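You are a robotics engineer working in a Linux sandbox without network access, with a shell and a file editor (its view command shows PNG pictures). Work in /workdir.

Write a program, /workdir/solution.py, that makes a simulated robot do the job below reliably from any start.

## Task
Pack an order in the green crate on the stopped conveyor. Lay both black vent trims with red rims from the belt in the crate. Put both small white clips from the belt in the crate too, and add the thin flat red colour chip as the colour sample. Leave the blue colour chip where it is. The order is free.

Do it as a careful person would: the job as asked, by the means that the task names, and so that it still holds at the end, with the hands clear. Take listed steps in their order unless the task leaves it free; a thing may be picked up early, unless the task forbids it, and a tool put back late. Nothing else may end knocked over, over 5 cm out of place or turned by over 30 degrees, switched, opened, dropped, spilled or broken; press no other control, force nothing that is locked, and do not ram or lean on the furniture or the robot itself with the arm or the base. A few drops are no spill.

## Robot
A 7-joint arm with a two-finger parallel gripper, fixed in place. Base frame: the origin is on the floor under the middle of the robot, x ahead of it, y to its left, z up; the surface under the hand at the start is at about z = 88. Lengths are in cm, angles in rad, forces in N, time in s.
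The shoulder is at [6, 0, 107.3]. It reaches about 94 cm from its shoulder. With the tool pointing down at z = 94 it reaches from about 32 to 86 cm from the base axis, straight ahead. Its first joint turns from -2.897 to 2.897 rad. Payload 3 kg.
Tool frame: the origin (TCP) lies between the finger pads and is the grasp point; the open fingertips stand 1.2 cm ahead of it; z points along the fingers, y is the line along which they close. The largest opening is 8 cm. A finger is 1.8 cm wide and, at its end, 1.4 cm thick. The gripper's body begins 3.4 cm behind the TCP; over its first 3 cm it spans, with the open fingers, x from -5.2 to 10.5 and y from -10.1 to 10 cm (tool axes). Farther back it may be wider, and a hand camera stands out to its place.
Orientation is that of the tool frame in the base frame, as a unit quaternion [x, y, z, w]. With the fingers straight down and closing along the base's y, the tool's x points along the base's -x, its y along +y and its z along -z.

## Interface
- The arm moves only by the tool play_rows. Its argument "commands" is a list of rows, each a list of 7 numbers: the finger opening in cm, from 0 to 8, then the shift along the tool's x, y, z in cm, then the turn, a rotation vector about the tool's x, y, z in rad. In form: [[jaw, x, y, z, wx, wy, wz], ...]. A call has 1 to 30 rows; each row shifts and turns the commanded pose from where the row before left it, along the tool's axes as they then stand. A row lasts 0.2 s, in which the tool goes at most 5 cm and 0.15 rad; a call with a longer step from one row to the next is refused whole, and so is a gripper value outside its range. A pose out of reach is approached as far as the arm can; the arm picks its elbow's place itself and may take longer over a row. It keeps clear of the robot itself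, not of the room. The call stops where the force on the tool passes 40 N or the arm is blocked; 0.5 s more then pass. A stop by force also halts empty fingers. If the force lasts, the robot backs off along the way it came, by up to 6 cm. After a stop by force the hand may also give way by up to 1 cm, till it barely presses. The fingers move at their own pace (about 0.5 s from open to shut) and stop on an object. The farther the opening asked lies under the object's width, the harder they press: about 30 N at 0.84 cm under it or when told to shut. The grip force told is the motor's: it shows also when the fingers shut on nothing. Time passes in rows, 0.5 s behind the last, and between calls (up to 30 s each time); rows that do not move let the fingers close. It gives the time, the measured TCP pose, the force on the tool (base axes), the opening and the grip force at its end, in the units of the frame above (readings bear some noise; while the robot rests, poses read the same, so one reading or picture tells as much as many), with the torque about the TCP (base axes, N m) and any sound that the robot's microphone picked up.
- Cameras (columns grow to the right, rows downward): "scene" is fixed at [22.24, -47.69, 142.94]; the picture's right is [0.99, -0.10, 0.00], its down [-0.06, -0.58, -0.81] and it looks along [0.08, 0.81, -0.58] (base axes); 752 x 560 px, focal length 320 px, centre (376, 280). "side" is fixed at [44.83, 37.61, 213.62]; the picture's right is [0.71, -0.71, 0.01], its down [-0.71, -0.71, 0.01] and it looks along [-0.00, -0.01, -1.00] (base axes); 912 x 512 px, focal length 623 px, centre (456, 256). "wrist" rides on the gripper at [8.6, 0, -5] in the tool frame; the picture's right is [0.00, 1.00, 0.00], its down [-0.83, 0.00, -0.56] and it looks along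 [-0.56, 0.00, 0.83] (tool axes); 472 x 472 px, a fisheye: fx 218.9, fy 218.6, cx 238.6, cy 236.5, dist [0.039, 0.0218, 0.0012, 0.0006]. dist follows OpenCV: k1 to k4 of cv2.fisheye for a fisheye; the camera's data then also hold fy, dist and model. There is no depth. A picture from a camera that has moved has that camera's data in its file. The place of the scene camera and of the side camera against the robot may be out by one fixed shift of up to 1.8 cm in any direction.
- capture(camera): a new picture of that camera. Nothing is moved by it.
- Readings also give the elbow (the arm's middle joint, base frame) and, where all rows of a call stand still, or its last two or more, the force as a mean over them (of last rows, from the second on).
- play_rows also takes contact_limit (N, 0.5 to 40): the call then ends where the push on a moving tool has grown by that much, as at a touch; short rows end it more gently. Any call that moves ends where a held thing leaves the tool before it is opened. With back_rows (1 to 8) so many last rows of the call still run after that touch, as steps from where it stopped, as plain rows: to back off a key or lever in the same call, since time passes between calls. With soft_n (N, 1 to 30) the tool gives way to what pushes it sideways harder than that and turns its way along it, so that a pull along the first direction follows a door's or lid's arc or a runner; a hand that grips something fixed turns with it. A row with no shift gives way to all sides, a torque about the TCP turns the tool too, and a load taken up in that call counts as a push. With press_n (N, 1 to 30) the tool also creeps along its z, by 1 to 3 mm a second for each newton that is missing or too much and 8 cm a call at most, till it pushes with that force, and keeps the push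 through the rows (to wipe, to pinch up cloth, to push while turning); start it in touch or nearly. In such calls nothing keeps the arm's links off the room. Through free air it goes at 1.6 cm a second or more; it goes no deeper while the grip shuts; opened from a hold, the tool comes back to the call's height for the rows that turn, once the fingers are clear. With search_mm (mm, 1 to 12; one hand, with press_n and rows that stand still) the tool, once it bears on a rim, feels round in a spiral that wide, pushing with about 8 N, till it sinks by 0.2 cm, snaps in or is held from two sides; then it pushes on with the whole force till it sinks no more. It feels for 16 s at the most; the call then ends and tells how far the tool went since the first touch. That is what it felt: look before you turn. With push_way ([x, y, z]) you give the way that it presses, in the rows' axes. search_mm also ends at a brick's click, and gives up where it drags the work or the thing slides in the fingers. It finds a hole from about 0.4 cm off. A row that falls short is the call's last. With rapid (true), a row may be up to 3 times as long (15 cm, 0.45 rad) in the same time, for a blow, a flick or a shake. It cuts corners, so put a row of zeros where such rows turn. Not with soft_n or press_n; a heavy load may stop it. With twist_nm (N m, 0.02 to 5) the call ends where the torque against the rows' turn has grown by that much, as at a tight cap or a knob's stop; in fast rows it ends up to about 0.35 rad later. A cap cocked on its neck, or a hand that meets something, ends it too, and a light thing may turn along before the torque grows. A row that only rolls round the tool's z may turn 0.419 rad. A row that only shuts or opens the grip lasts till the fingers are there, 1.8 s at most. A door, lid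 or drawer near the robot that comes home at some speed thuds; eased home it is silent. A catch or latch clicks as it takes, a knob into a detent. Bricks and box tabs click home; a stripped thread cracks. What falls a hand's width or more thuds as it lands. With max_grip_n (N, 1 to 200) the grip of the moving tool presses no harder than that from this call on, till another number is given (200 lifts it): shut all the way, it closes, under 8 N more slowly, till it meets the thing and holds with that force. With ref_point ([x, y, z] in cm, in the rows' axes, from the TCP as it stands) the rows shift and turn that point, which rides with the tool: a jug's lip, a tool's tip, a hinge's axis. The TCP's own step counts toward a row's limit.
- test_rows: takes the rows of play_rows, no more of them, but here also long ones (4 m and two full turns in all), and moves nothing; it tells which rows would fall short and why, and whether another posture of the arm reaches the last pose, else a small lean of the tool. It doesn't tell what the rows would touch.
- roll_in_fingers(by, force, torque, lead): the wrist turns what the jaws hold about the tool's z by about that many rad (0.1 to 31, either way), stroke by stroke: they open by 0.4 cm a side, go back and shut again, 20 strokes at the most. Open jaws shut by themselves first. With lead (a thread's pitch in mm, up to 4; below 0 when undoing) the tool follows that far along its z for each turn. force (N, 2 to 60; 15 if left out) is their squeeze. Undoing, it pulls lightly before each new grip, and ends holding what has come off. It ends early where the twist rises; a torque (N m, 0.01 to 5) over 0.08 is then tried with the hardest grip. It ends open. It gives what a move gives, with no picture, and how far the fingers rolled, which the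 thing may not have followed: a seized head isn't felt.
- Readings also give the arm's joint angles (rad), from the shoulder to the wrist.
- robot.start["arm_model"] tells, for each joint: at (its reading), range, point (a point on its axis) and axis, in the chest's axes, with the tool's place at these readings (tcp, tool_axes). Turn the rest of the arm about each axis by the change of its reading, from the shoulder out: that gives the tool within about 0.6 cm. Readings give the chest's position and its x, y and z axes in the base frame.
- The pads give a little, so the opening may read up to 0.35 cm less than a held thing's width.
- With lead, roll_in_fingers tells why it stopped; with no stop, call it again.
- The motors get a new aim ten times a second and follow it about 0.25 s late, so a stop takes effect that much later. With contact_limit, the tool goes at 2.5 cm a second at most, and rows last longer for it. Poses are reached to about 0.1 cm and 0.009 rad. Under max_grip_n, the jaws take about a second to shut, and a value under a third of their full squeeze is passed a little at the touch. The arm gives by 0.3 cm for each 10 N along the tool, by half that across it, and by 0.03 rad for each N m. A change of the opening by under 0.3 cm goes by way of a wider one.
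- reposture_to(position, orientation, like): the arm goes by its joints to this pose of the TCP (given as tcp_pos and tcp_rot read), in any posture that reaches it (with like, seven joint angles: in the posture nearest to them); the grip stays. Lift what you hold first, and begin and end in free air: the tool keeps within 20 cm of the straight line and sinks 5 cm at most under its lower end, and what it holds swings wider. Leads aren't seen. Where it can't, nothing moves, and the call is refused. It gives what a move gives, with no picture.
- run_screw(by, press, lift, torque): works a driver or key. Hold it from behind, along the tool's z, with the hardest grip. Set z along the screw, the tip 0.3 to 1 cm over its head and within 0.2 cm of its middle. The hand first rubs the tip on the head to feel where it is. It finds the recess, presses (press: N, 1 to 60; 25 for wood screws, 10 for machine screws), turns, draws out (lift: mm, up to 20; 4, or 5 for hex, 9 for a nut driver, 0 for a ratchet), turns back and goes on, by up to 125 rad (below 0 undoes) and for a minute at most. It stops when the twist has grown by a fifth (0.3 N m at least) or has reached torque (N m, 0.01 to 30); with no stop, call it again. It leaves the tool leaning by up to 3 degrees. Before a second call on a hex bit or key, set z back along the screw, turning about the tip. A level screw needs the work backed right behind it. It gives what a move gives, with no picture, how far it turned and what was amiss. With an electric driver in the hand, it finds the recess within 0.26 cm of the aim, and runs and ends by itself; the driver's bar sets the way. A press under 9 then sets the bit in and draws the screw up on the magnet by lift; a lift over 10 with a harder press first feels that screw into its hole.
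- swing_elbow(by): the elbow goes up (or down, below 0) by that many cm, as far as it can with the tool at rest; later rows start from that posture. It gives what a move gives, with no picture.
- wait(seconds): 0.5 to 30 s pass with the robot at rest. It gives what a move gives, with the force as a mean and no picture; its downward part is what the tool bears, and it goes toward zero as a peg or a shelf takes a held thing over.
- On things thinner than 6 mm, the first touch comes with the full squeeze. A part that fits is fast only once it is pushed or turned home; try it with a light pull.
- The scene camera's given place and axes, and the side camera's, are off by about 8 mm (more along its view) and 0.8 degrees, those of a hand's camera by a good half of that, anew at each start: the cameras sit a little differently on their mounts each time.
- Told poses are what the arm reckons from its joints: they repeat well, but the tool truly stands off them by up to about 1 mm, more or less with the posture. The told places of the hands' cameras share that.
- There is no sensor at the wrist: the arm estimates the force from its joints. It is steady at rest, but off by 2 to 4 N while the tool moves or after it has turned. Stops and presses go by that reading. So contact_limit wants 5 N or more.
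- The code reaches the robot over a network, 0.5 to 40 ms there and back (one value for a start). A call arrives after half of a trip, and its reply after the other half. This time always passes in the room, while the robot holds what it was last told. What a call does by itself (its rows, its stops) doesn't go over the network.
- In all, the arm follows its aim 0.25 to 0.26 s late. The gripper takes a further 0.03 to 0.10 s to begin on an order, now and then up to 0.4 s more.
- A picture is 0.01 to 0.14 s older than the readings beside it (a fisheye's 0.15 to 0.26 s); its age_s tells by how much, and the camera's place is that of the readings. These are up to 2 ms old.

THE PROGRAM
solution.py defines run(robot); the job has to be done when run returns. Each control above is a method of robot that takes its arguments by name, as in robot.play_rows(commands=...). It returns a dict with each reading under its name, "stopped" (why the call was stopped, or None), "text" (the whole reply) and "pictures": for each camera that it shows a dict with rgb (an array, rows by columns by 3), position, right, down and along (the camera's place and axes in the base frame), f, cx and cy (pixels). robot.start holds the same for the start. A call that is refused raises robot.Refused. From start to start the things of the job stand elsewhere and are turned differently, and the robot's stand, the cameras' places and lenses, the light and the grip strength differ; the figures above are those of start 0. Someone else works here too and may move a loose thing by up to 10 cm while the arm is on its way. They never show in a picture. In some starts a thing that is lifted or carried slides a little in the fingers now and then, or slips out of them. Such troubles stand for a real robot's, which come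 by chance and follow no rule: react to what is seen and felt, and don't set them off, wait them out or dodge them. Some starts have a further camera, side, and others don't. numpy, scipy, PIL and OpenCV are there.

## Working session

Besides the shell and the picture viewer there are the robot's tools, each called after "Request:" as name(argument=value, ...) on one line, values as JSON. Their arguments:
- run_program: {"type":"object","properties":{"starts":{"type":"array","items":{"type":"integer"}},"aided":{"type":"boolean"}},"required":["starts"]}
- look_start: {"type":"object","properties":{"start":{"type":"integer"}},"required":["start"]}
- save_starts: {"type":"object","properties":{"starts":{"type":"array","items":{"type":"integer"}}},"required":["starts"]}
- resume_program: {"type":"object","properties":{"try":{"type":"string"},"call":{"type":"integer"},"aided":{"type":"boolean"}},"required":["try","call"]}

Start 0 reads:
time: 0.0
tcp_pos: [35.24, 29.66, 126.1]
tcp_rot: [0.0, 1.0, 0.0, 0.0]
wrist_force: [0.0, 0.0, 0.0]
wrist_torque: [0.0, 0.0, 0.0]
finger_gap: 8.01
grasp_force: 0.0
joint angles: [0.702, -0.435, 0.07, 2.026, 0.03, 1.548, 0.764]
elbow: [1.21, -3.3, 139.39]
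chest position: [0.01, 0.01, 107.28]
chest axes: [[1.0, 0.0, 0.0], [0.0, 1.0, 0.0], [0.0, 0.0, 1.0]]
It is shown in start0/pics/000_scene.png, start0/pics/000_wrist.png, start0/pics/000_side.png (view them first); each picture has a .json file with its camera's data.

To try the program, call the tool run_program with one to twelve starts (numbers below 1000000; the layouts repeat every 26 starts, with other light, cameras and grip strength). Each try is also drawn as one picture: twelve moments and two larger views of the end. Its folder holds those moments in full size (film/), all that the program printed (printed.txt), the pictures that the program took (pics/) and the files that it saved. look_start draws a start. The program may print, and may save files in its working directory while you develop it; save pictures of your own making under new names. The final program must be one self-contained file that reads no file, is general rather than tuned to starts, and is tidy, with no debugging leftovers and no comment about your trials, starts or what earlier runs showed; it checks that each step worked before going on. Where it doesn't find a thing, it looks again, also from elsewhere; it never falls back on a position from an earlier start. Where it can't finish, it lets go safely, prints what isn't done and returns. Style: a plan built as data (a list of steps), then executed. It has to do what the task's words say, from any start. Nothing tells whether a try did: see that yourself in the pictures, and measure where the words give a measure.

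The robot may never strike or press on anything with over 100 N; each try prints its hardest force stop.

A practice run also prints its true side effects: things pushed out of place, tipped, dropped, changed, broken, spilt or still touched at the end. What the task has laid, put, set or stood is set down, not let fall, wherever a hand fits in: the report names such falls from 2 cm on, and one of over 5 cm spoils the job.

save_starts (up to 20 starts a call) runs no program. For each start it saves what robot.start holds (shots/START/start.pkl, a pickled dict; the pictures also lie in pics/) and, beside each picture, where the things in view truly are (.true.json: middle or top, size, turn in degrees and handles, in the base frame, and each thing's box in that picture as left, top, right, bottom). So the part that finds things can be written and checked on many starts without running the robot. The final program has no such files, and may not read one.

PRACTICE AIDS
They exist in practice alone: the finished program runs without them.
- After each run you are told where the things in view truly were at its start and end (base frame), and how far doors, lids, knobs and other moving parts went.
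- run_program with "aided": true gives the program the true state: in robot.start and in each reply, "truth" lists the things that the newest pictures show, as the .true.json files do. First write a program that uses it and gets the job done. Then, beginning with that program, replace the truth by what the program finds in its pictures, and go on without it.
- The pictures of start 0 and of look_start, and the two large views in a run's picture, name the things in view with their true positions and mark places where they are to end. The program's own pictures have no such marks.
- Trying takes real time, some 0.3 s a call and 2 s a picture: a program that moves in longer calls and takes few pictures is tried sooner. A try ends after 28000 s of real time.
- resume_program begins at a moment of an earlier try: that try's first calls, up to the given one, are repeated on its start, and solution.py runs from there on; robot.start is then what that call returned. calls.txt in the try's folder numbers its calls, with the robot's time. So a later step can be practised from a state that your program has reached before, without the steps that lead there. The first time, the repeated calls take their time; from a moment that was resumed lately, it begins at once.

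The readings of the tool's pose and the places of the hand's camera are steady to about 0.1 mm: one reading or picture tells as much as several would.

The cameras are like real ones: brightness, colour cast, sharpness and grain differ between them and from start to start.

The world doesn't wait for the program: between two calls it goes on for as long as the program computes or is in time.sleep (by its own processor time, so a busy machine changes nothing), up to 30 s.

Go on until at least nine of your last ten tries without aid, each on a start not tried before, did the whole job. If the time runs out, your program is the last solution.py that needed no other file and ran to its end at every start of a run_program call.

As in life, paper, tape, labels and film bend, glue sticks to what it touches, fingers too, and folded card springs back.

```bash
cd /workdir; ls -laR . | head -50; for f in start0/pics/*.json; do echo $f; cat $f; echo; done; nproc; free -g; python3 -V; python3 -c "import cv2, scipy, numpy; print(cv2.__version__, scipy.__version__, numpy.__version__)"
```

```text
.:
total 16
drwxr-xr-x  4 agent agent 4096 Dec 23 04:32 .
drwxr-xr-x 22 root  root  4096 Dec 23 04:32 ..
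drwxr-xr-x  2 agent agent 4096 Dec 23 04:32 pics
drwxr-xr-x  3 agent agent 4096 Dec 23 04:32 start0

./pics:
total 8
drwxr-xr-x 2 agent agent 4096 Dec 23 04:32 .
drwxr-xr-x 4 agent agent 4096 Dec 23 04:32 ..

./start0:
total 12
drwxr-xr-x 3 agent agent 4096 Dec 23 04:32 .
drwxr-xr-x 4 agent agent 4096 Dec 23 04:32 ..
drwxr-xr-x 2 agent agent 4096 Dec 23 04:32 pics

./start0/pics:
total 1532
drwxr-xr-x 2 agent agent   4096 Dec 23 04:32 .
drwxr-xr-x 3 agent agent   4096 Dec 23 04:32 ..
-rw-r--r-- 1 agent agent    197 Jan  1  1970 000_scene.json
-rw-r--r-- 1 agent agent 632107 Jan  1  1970 000_scene.png
-rw-r--r-- 1 agent agent    199 Jan  1  1970 000_side.json
-rw-r--r-- 1 agent agent 627676 Jan  1  1970 000_side.png
-rw-r--r-- 1 agent agent    268 Jan  1  1970 000_wrist.json
-rw-r--r-- 1 agent agent 279685 Jan  1  1970 000_wrist.png
start0/pics/000_scene.json
{"position": [22.24, -47.69, 142.94], "right": [0.9946, -0.1035, 0.0], "down": [-0.0602, -0.5785, -0.8134], "along": [0.0842, 0.8091, -0.5816], "f": 320.2, "cx": 376.0, "cy": 280.0, "age_s": 0.086}
start0/pics/000_side.json
{"position": [44.83, 37.61, 213.62], "right": [0.7071, -0.7071, 0.0071], "down": [-0.7071, -0.707, 0.0093], "along": [-0.0016, -0.0116, -0.9999], "f": 623.2, "cx": 456.0, "cy": 256.0, "age_s": 0.114}
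start0/pics/000_wrist.json
{"position": [26.71, 29.67, 131.29], "right": [-0.0001, 1.0, 0.0006], "down": [0.8264, -0.0003, 0.5632], "along": [0.5632, 0.0006, -0.8264], "f": 218.9, "cx": 238.6, "cy": 236.5, "fy": 218.6, "dist": [0.039, 0.0218, 0.0012, 0.0006], "model": "fisheye", "age_s": 0.212}
2
               total        used        free      shared  buff/cache   available
Mem:               3           0           3           0           0           3
Swap:              0           0           0
Python 3.13.15
4.12.0 1.16.1 2.3.5
```

View /workdir/start0/pics/000_scene.png

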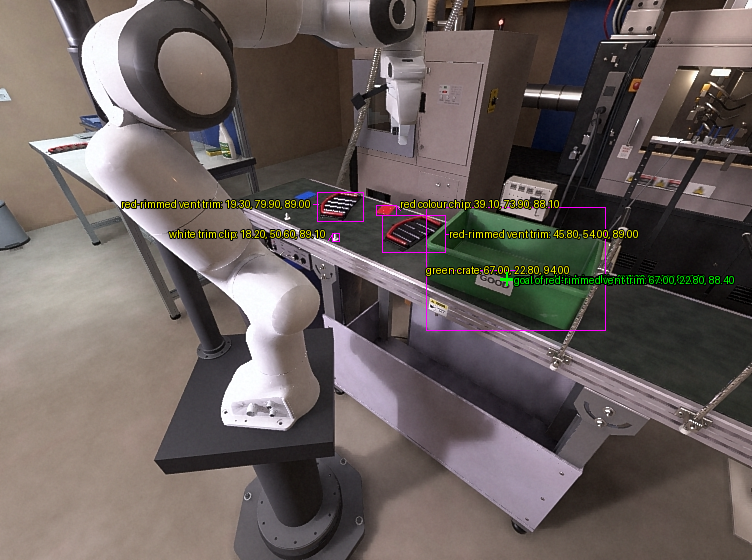

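View /workdir/start0/pics/000_wrist.png

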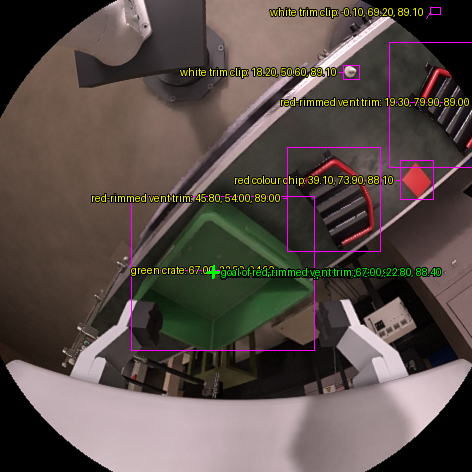

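View /workdir/start0/pics/000_side.png

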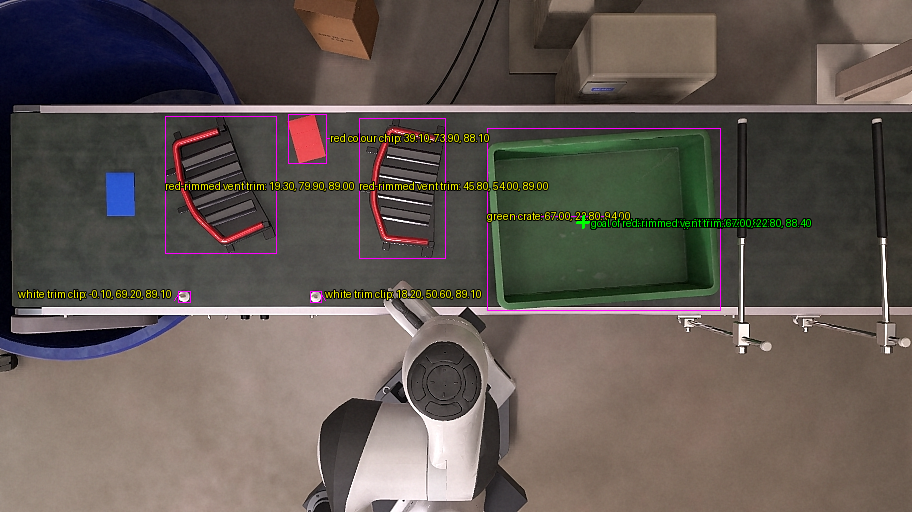

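Request:
save_starts(starts=[0,1,2,3,4,5,6,7,8,9,10,11,12,13,14,15,16,17,18,19])

```text
shots/0: start.pkl, pics/000_scene.true.json, pics/000_wrist.true.json, pics/000_side.true.json
shots/1: start.pkl, pics/000_scene.true.json, pics/000_wrist.true.json, pics/000_side.true.json
shots/2: start.pkl, pics/000_scene.true.json, pics/000_wrist.true.json, pics/000_side.true.json
shots/3: start.pkl, pics/000_scene.true.json, pics/000_wrist.true.json, pics/000_side.true.json
shots/4: start.pkl, pics/000_scene.true.json, pics/000_wrist.true.json, pics/000_side.true.json
shots/5: start.pkl, pics/000_scene.true.json, pics/000_wrist.true.json, pics/000_side.true.json
shots/6: start.pkl, pics/000_scene.true.json, pics/000_wrist.true.json, pics/000_side.true.json
shots/7: start.pkl, pics/000_scene.true.json, pics/000_wrist.true.json, pics/000_side.true.json
shots/8: start.pkl, pics/000_scene.true.json, pics/000_wrist.true.json, pics/000_side.true.json
shots/9: start.pkl, pics/000_scene.true.json, pics/000_wrist.true.json, pics/000_side.true.json
shots/10: start.pkl, pics/000_scene.true.json, pics/000_wrist.true.json, pics/000_side.true.json
shots/11: start.pkl, pics/000_scene.true.json, pics/000_wrist.true.json, pics/000_side.true.json
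shots/12: start.pkl, pics/000_scene.true.json, pics/000_wrist.true.json, pics/000_side.true.json
shots/13: start.pkl, pics/000_scene.true.json, pics/000_wrist.true.json, pics/000_side.true.json
shots/14: start.pkl, pics/000_scene.true.json, pics/000_wrist.true.json, pics/000_side.true.json
shots/15: start.pkl, pics/000_scene.true.json, pics/000_wrist.true.json, pics/000_side.true.json
shots/16: start.pkl, pics/000_scene.true.json, pics/000_wrist.true.json, pics/000_side.true.json
shots/17: start.pkl, pics/000_scene.true.json, pics/000_wrist.true.json, pics/000_side.true.json
shots/18: start.pkl, pics/000_scene.true.json, pics/000_wrist.true.json, pics/000_side.true.json
shots/19: start.pkl, pics/000_scene.true.json, pics/000_wrist.true.json, pics/000_side.true.json
```

```bash
cd /workdir; ls shots/0 shots/0/pics; cat shots/0/pics/000_side.true.json; echo; cat shots/0/pics/000_wrist.true.json; echo; python3 -c "
import pickle
d=pickle.load(open('shots/0/start.pkl','rb'))
for k,v in d.items():
    if k=='pictures':
        for c,p in v.items(): print(c,{a:(b.shape if a=='rgb' else b) for a,b in p.items()})
    else: print(k,v)
"
```

```text
shots/0:
pics
start.pkl

shots/0/pics:
000_scene.json
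000_scene.png
000_scene.true.json
000_side.json
000_side.png
000_side.true.json
000_wrist.json
000_wrist.png
000_wrist.true.json
{"time_s": 0.0, "things": [{"name": "white trim clip", "centre": [18.2, 50.6, 89.1], "size": [2.2, 2.2, 2.3], "yaw": 109.0, "tilt": 0, "foot_top_z": [88.0, 90.3], "box": [310, 291, 321, 302]}, {"name": "green crate", "centre": [67.0, 22.8, 94.0], "size": [40.0, 30.0, 12.0], "yaw": -41.0, "tilt": 0, "foot_top_z": [88.0, 100.0], "box": [487, 128, 720, 310]}, {"name": "white trim clip", "centre": [-0.1, 69.2, 89.1], "size": [2.2, 2.2, 2.3], "yaw": -31.0, "tilt": 0, "foot_top_z": [88.0, 90.3], "box": [178, 291, 190, 302]}, {"name": "red colour chip", "centre": [39.1, 73.9, 88.1], "size": [5.5, 8.5, 0.3], "yaw": -30.0, "tilt": 0, "foot_top_z": [88.0, 88.3], "box": [288, 114, 326, 163]}, {"name": "red-rimmed vent trim", "centre": [19.3, 79.9, 89.0], "size": [16.6, 26.0, 2.0], "yaw": -25.0, "tilt": 0, "foot_top_z": [88.0, 90.0], "box": [165, 116, 276, 253]}, {"name": "good crate", "top": [67.0, 22.8, 88.4], "size": [36.5, 26.5], "yaw": -41.0}, {"name": "red-rimmed vent trim", "centre": [45.8, 54.0, 89.0], "size": [16.6, 26.0, 2.0], "yaw": -55.0, "tilt": 0, "foot_top_z": [88.0, 90.0], "box": [359, 118, 445, 258]}]}
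{"time_s": 0.0, "things": [{"name": "white trim clip", "centre": [18.2, 50.6, 89.1], "size": [2.2, 2.2, 2.3], "yaw": 109.0, "tilt": 0, "foot_top_z": [88.0, 90.3], "box": [343, 65, 359, 79]}, {"name": "green crate", "centre": [67.0, 22.8, 94.0], "size": [40.0, 30.0, 12.0], "yaw": -41.0, "tilt": 0, "foot_top_z": [88.0, 100.0], "box": [131, 196, 314, 350]}, {"name": "white trim clip", "centre": [-0.1, 69.2, 89.1], "size": [2.2, 2.2, 2.3], "yaw": -31.0, "tilt": 0, "foot_top_z": [88.0, 90.3], "box": [430, 7, 440, 14]}, {"name": "red colour chip", "centre": [39.1, 73.9, 88.1], "size": [5.5, 8.5, 0.3], "yaw": -30.0, "tilt": 0, "foot_top_z": [88.0, 88.3], "box": [400, 160, 433, 199]}, {"name": "red-rimmed vent trim", "centre": [19.3, 79.9, 89.0], "size": [16.6, 26.0, 2.0], "yaw": -25.0, "tilt": 0, "foot_top_z": [88.0, 90.0], "box": [389, 42, 498, 167]}, {"name": "good crate", "top": [67.0, 22.8, 88.4], "size": [36.5, 26.5], "yaw": -41.0}, {"name": "red-rimmed vent trim", "centre": [45.8, 54.0, 89.0], "size": [16.6, 26.0, 2.0], "yaw": -55.0, "tilt": 0, "foot_top_z": [88.0, 90.0], "box": [287, 147, 380, 251]}]}
stopped None
text time: 0.0
tcp_pos: [35.24, 29.66, 126.1]
tcp_rot: [0.0, 1.0, 0.0, 0.0]
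wrist_force: [0.0, 0.0, 0.0]
wrist_torque: [0.0, 0.0, 0.0]
finger_gap: 8.01
grasp_force: 0.0
joint angles: [0.702, -0.435, 0.07, 2.026, 0.03, 1.548, 0.764]
elbow: [1.21, -3.3, 139.39]
chest position: [0.01, 0.01, 107.28]
chest axes: [[1.0, 0.0, 0.0], [0.0, 1.0, 0.0], [0.0, 0.0, 1.0]]
time 0.0
tcp_pos [35.24, 29.66, 126.1]
tcp_rot [0.0, 1.0, 0.0, 0.0]
wrist_force [0.0, 0.0, 0.0]
wrist_torque [0.0, 0.0, 0.0]
finger_gap 8.01
grasp_force 0.0
joint angles [0.702, -0.435, 0.07, 2.026, 0.03, 1.548, 0.764]
elbow [1.21, -3.3, 139.39]
chest position [0.01, 0.01, 107.28]
chest axes [[1.0, 0.0, 0.0], [0.0, 1.0, 0.0], [0.0, 0.0, 1.0]]
scene {'position': array([ 22.24, -47.69, 142.94]), 'right': array([ 0.9946, -0.1035,  0.    ]), 'down': array([-0.0602, -0.5785, -0.8134]), 'along': array([ 0.0842,  0.8091, -0.5816]), 'f': 320.2, 'cx': 376.0, 'cy': 280.0, 'age_s': 0.086, 'rgb': (560, 752, 3)}
wrist {'position': array([ 26.71,  29.67, 131.29]), 'right': array([-1.e-04,  1.e+00,  6.e-04]), 'down': array([ 8.264e-01, -3.000e-04,  5.632e-01]), 'along': array([ 5.632e-01,  6.000e-04, -8.264e-01]), 'f': 218.9, 'cx': 238.6, 'cy': 236.5, 'fy': 218.6, 'dist': array([0.039 , 0.0218, 0.0012, 0.0006]), 'model': 'fisheye', 'age_s': 0.212, 'rgb': (472, 472, 3)}
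side {'position': array([ 44.83,  37.61, 213.62]), 'right': array([ 0.7071, -0.7071,  0.0071]), 'down': array([-0.7071, -0.707 ,  0.0093]), 'along': array([-0.0016, -0.0116, -0.9999]), 'f': 623.2, 'cx': 456.0, 'cy': 256.0, 'age_s': 0.114, 'rgb': (512, 912, 3)}
arm_model {'at': [0.7018, -0.43371, 0.06999, 2.02633, 0.02915, 1.54758, 0.76498], 'range': [[-2.86234, 2.86234], [-1.72788, 1.72788], [-2.86234, 2.86234], [0.10472, 3.03687], [-2.86234, 2.86234], [-0.57596, 3.12414], [-3.64774, 2.07694]], 'point': [[6.0, 0.0, 0.0], [6.0, 0.0, 0.0], [-4.14, -8.57, 28.67], [1.19, -3.31, 32.13], [28.86, 23.57, 39.5], [28.86, 23.57, 39.5], [35.22, 29.66, 28.81]], 'axis': [[0.0, 0.0, 1.0], [-0.6456, 0.7637, 0.0], [-0.321, -0.2713, 0.9074], [-0.6924, 0.7209, -0.0294], [0.7215, 0.6921, -0.0227], [-0.6923, 0.7216, -0.0002], [0.0005, 0.0001, -1.0]], 'slides': [False, False, False, False, False, False, False], 'tcp': [35.22, 29.66, 18.81], 'tool_axes': [[-1.0, 0.0003, -0.0005], [0.0003, 1.0, 0.0001], [0.0005, 0.0001, -1.0]]}
```

```bash
cd /workdir; python3 -c "
import pickle, numpy as np, cv2
for cam,sz in (('side',(456,256)),('scene',(376,280)),('wrist',(354,354))):
    ims=[]
    for s in range(20):
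        d=pickle.load(open(f'shots/{s}/start.pkl','rb'))
        p=d['pictures'].get(cam)
        im=cv2.resize(p['rgb'],sz,interpolation=cv2.INTER_AREA) if p else np.zeros((sz[1],sz[0],3),np.uint8)
        cv2.putText(im,str(s),(5,20),0,0.7,(255,255,0),2)
        ims.append(im)
        if cam=='side': print(s,d['tcp_pos'],d['tcp_rot'],list(d['pictures']), d['pictures']['wrist']['rgb'].shape, d['pictures']['wrist']['f'], d['chest_position'] if 'chest_position' in d else '')
    cv2.imwrite(f'/tmp/m_{cam}.png',np.vstack([np.hstack(ims[i*4:i*4+4]) for i in range(5)])[...,::-1])
"
```

```text
0 [35.24, 29.66, 126.1] [0.0, 1.0, 0.0, 0.0] ['scene', 'wrist', 'side'] (472, 472, 3) 218.9 
1 [39.15, 20.73, 122.43] [0.0, 1.0, 0.0, -0.001] ['scene', 'wrist', 'side'] (472, 472, 3) 218.9 
2 [39.67, -17.06, 129.01] [0.001, 1.0, 0.0, 0.0] ['scene', 'wrist', 'side'] (472, 472, 3) 218.9 
3 [49.24, 5.68, 121.51] [0.0, 1.0, 0.0, 0.0] ['scene', 'wrist', 'side'] (472, 472, 3) 218.9 
4 [37.33, -22.71, 131.32] [0.0, 1.0, 0.0, 0.0] ['scene', 'wrist', 'side'] (472, 472, 3) 218.9 
5 [32.04, 37.25, 123.8] [0.0, 1.0, 0.0, -0.001] ['scene', 'wrist', 'side'] (472, 472, 3) 218.9 
6 [21.34, -36.51, 127.75] [0.0, 1.0, 0.0, -0.001] ['scene', 'wrist', 'side'] (472, 472, 3) 218.9 
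7 [38.08, 7.32, 127.3] [0.0, 1.0, 0.0, 0.0] ['scene', 'wrist', 'side'] (472, 472, 3) 218.9 
8 [37.06, 38.93, 130.42] [-0.001, 1.0, 0.001, 0.001] ['scene', 'wrist', 'side'] (472, 472, 3) 218.9 
9 [42.37, 22.07, 121.86] [0.0, 1.0, 0.0, 0.0] ['scene', 'wrist', 'side'] (472, 472, 3) 218.9 
10 [27.12, 33.52, 123.7] [0.0, 1.0, -0.001, 0.0] ['scene', 'wrist', 'side'] (472, 472, 3) 218.9 
11 [24.87, 39.17, 129.86] [0.0, 1.0, 0.001, 0.0] ['scene', 'wrist', 'side'] (472, 472, 3) 218.9 
12 [51.72, 3.76, 127.32] [0.0, 1.0, 0.0, 0.001] ['scene', 'wrist', 'side'] (472, 472, 3) 218.9 
13 [36.14, 20.29, 123.03] [0.0, 1.0, -0.001, 0.0] ['scene', 'wrist', 'side'] (472, 472, 3) 218.9 
14 [29.48, 23.96, 131.75] [0.0, 1.0, 0.0, 0.0] ['scene', 'wrist', 'side'] (472, 472, 3) 218.9 
15 [51.41, -9.11, 126.67] [0.001, 1.0, 0.0, 0.001] ['scene', 'wrist', 'side'] (472, 472, 3) 218.9 
16 [44.05, -25.37, 127.83] [0.0, 1.0, 0.0, 0.0] ['scene', 'wrist', 'side'] (472, 472, 3) 218.9 
17 [33.77, -34.17, 125.75] [0.0, 1.0, 0.0, -0.001] ['scene', 'wrist', 'side'] (472, 472, 3) 218.9 
18 [37.04, 25.39, 125.92] [0.0, 1.0, 0.0, 0.0] ['scene', 'wrist', 'side'] (472, 472, 3) 218.9 
19 [46.88, 2.03, 128.39] [-0.001, 1.0, 0.0, 0.0] ['scene', 'wrist', 'side'] (472, 472, 3) 218.9 
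```

View /tmp/m_side.png

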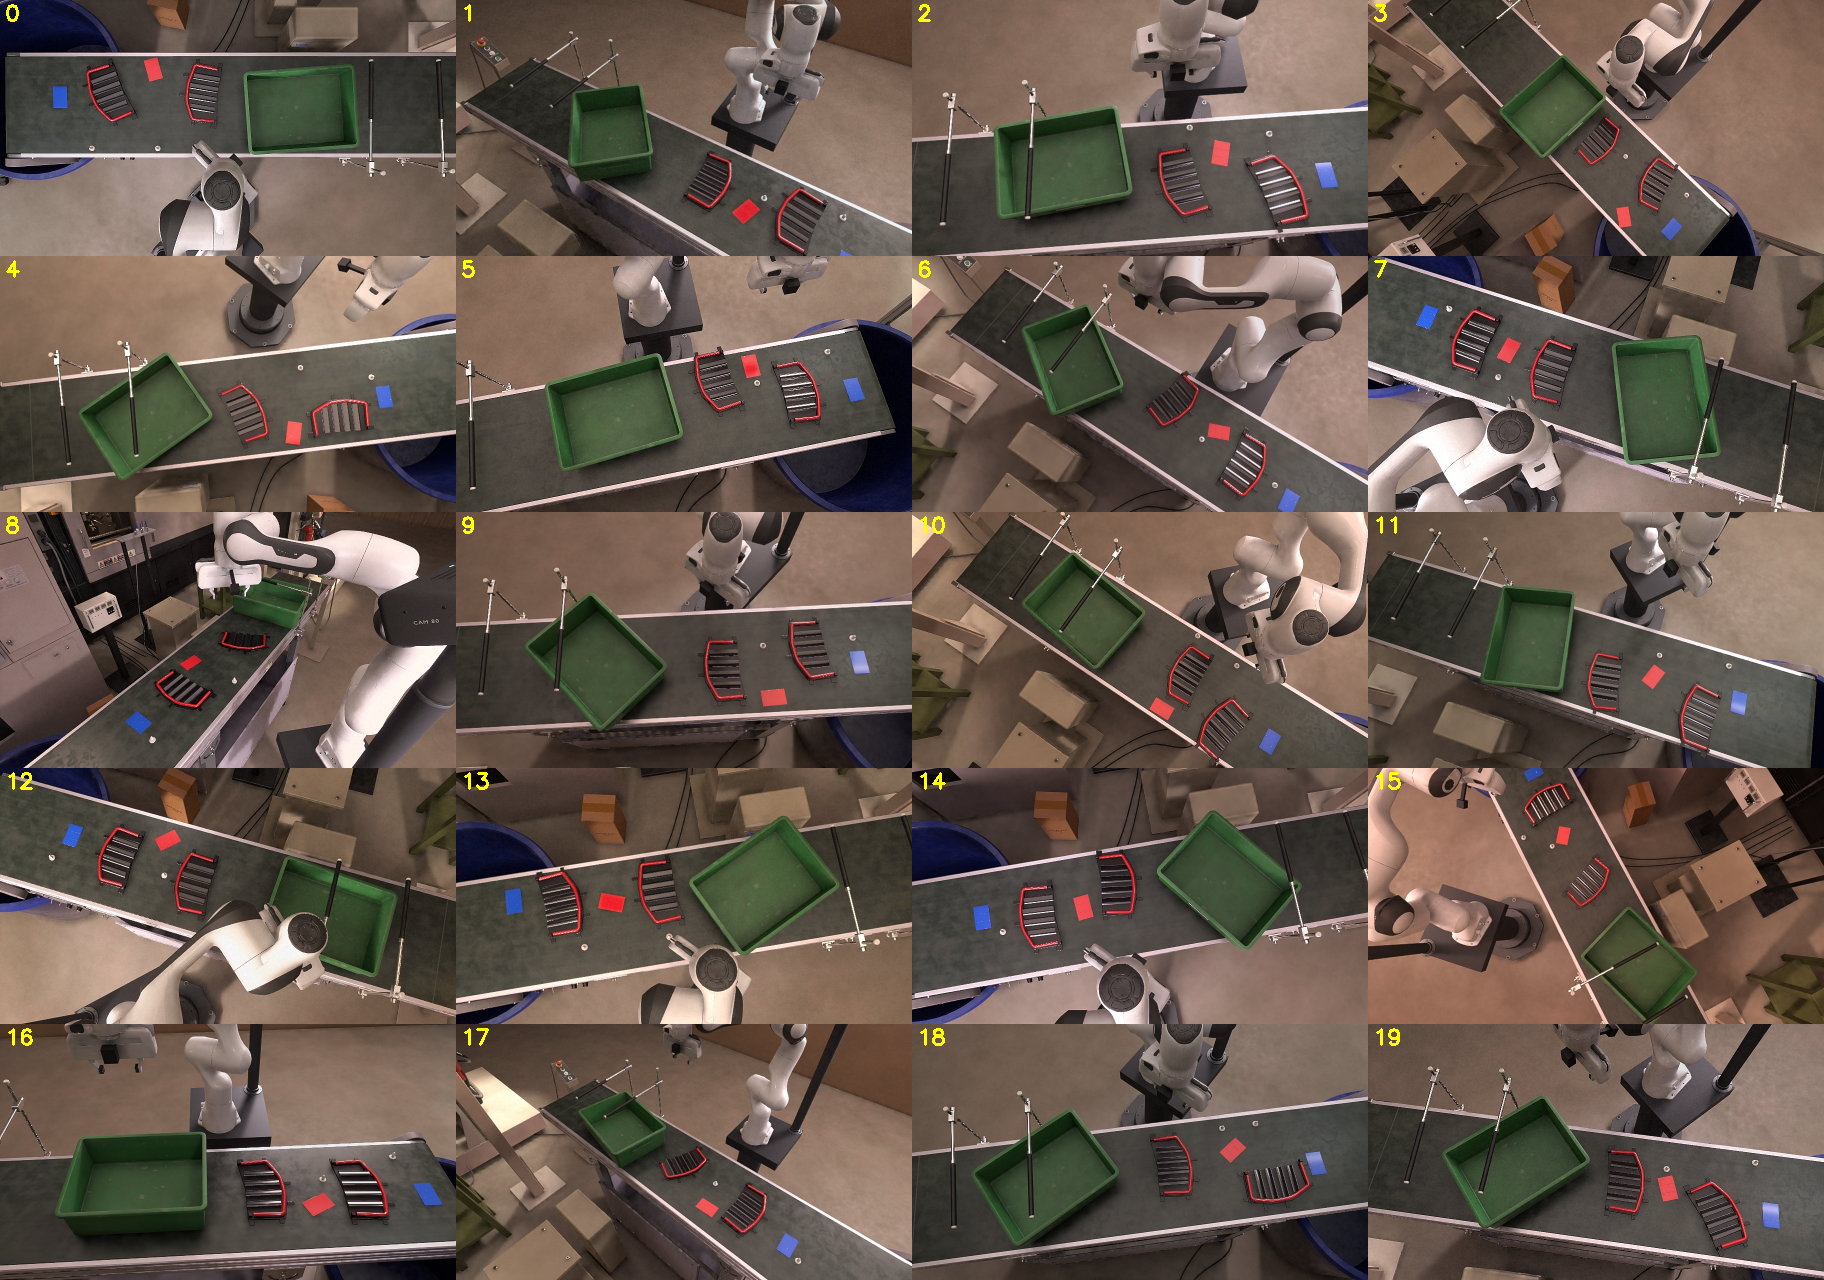

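View /tmp/m_scene.png

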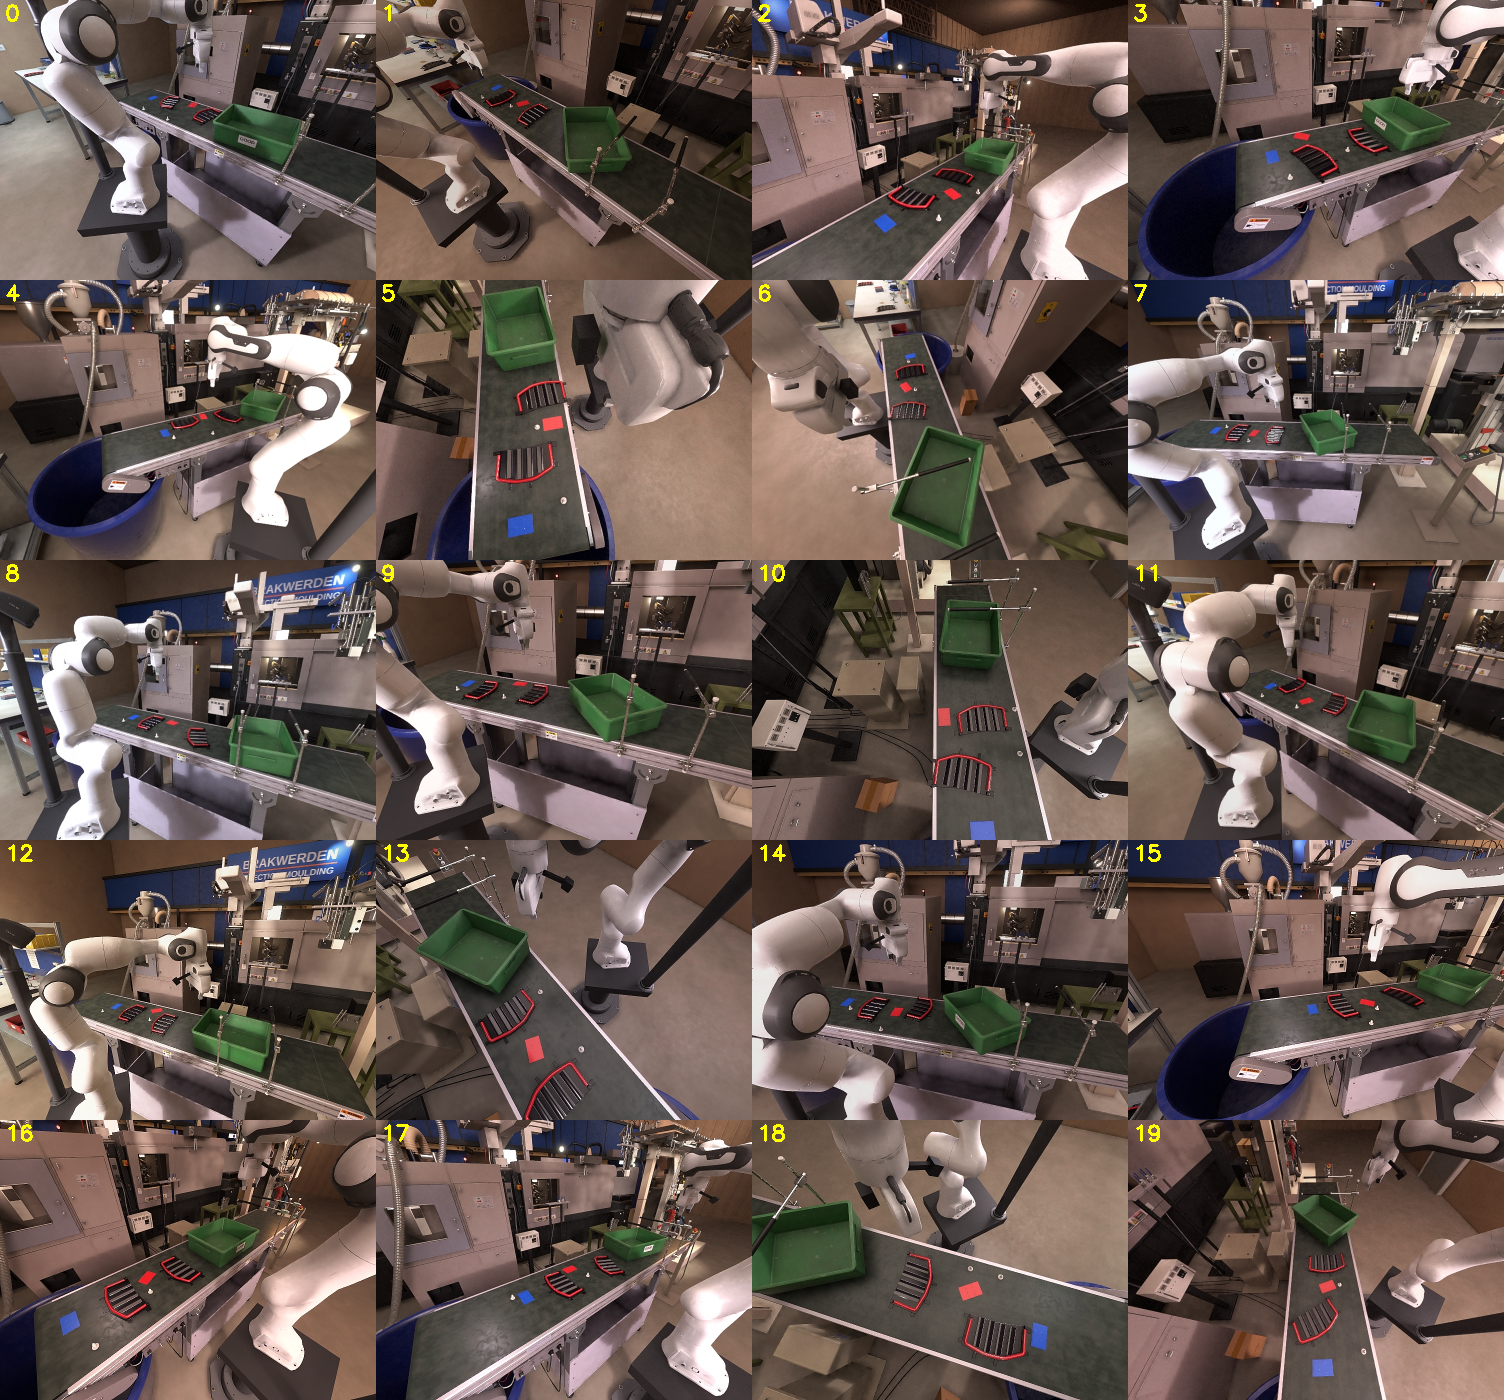

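View /tmp/m_wrist.png

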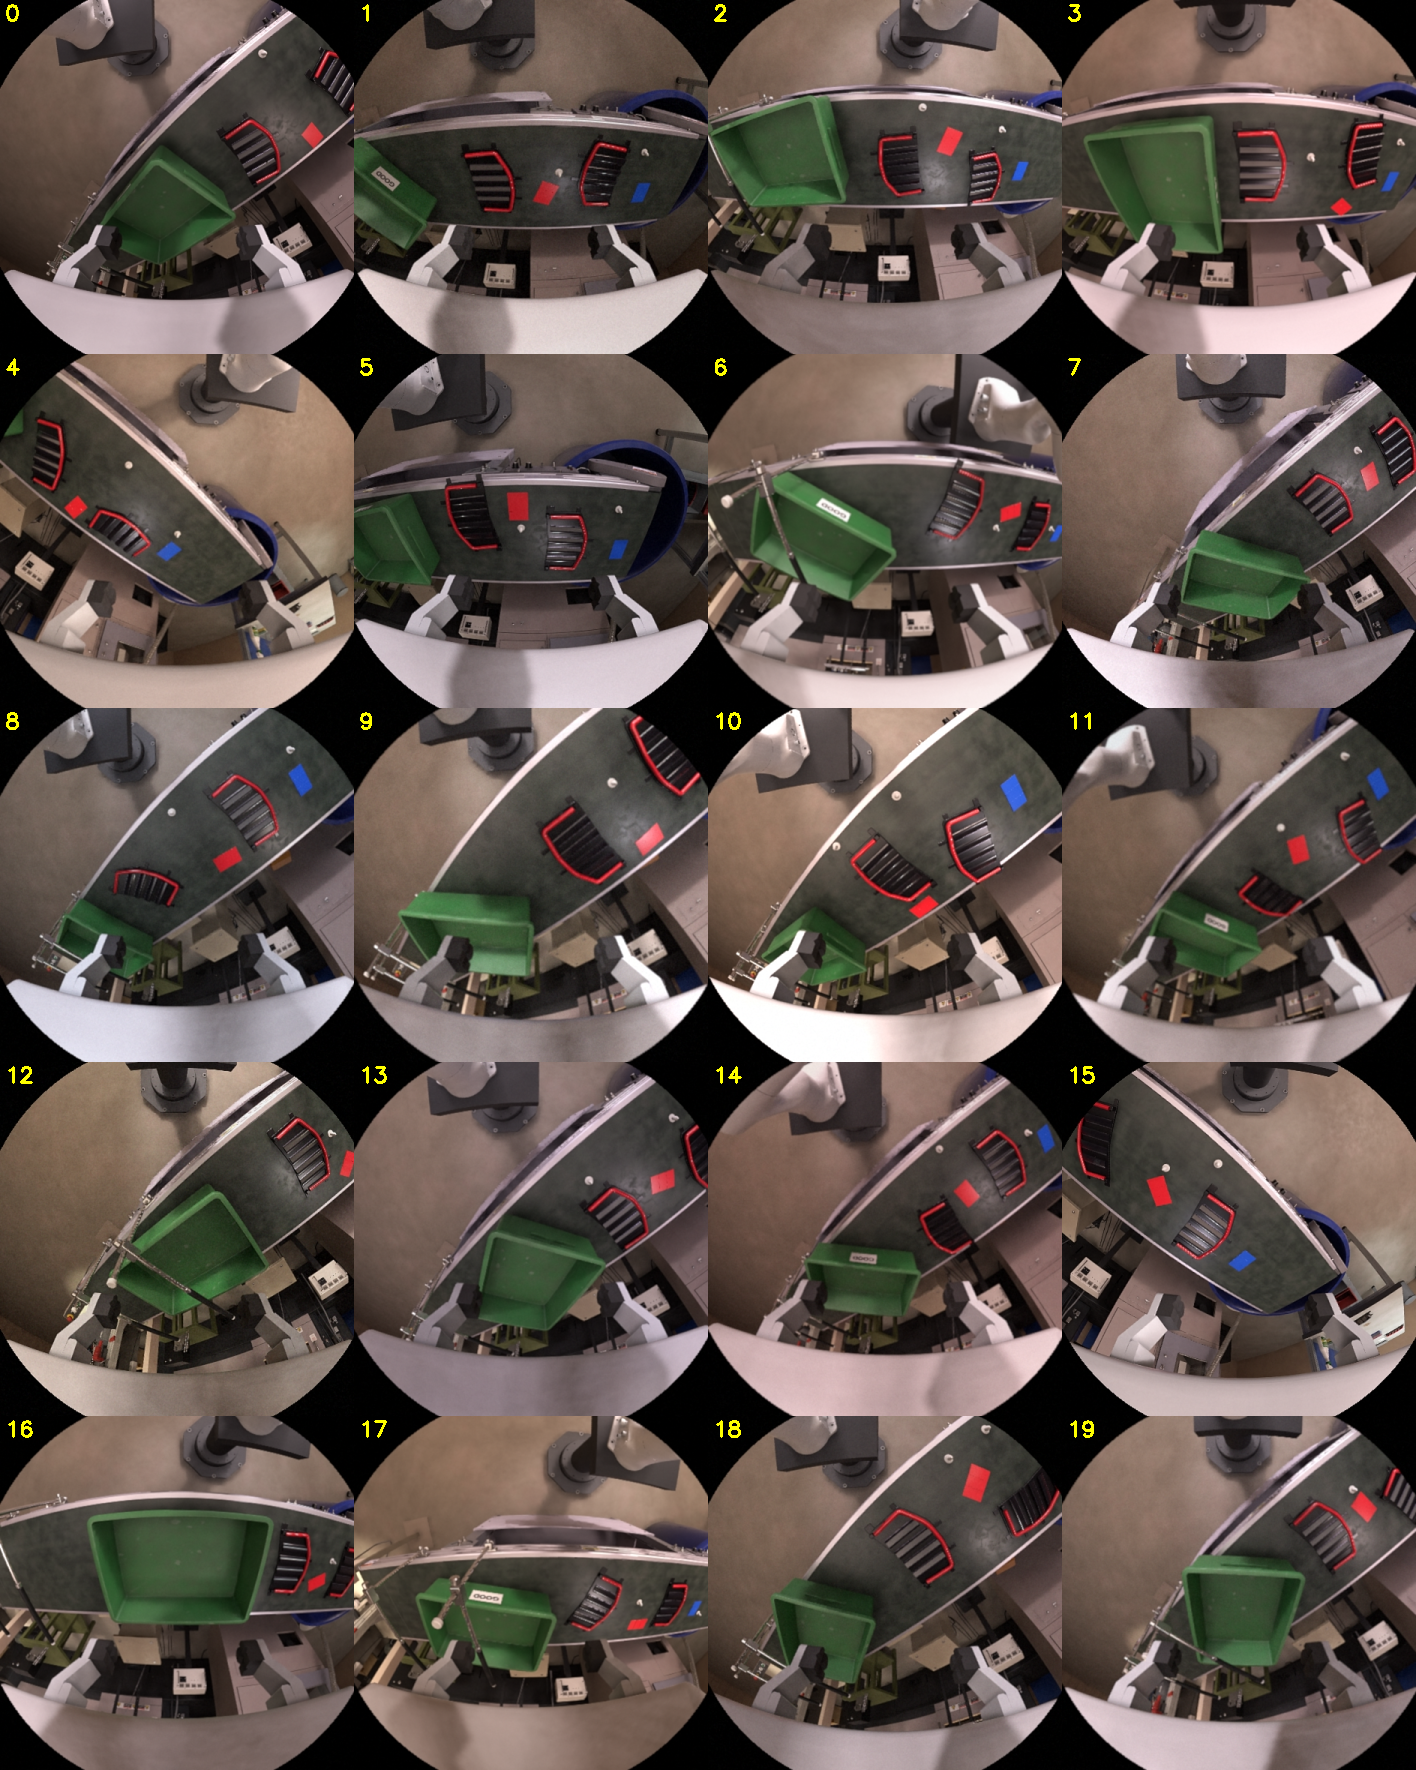

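Request:
save_starts(starts=[20,21,22,23,24,25,26,27,28,29,30,31,32,33,34,35,36,37,38,39])

```text
shots/20: start.pkl, pics/000_scene.true.json, pics/000_wrist.true.json, pics/000_side.true.json
shots/21: start.pkl, pics/000_scene.true.json, pics/000_wrist.true.json, pics/000_side.true.json
shots/22: start.pkl, pics/000_scene.true.json, pics/000_wrist.true.json, pics/000_side.true.json
shots/23: start.pkl, pics/000_scene.true.json, pics/000_wrist.true.json, pics/000_side.true.json
shots/24: start.pkl, pics/000_scene.true.json, pics/000_wrist.true.json, pics/000_side.true.json
shots/25: start.pkl, pics/000_scene.true.json, pics/000_wrist.true.json, pics/000_side.true.json
shots/26: start.pkl, pics/000_scene.true.json, pics/000_wrist.true.json, pics/000_side.true.json
shots/27: start.pkl, pics/000_scene.true.json, pics/000_wrist.true.json, pics/000_side.true.json
shots/28: start.pkl, pics/000_scene.true.json, pics/000_wrist.true.json, pics/000_side.true.json
shots/29: start.pkl, pics/000_scene.true.json, pics/000_wrist.true.json, pics/000_side.true.json
shots/30: start.pkl, pics/000_scene.true.json, pics/000_wrist.true.json, pics/000_side.true.json
shots/31: start.pkl, pics/000_scene.true.json, pics/000_wrist.true.json, pics/000_side.true.json
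shots/32: start.pkl, pics/000_scene.true.json, pics/000_wrist.true.json, pics/000_side.true.json
shots/33: start.pkl, pics/000_scene.true.json, pics/000_wrist.true.json, pics/000_side.true.json
shots/34: start.pkl, pics/000_scene.true.json, pics/000_wrist.true.json, pics/000_side.true.json
shots/35: start.pkl, pics/000_scene.true.json, pics/000_wrist.true.json, pics/000_side.true.json
shots/36: start.pkl, pics/000_scene.true.json, pics/000_wrist.true.json, pics/000_side.true.json
shots/37: start.pkl, pics/000_scene.true.json, pics/000_wrist.true.json, pics/000_side.true.json
shots/38: start.pkl, pics/000_scene.true.json, pics/000_wrist.true.json, pics/000_side.true.json
shots/39: start.pkl, pics/000_scene.true.json, pics/000_wrist.true.json, pics/000_side.true.json
```

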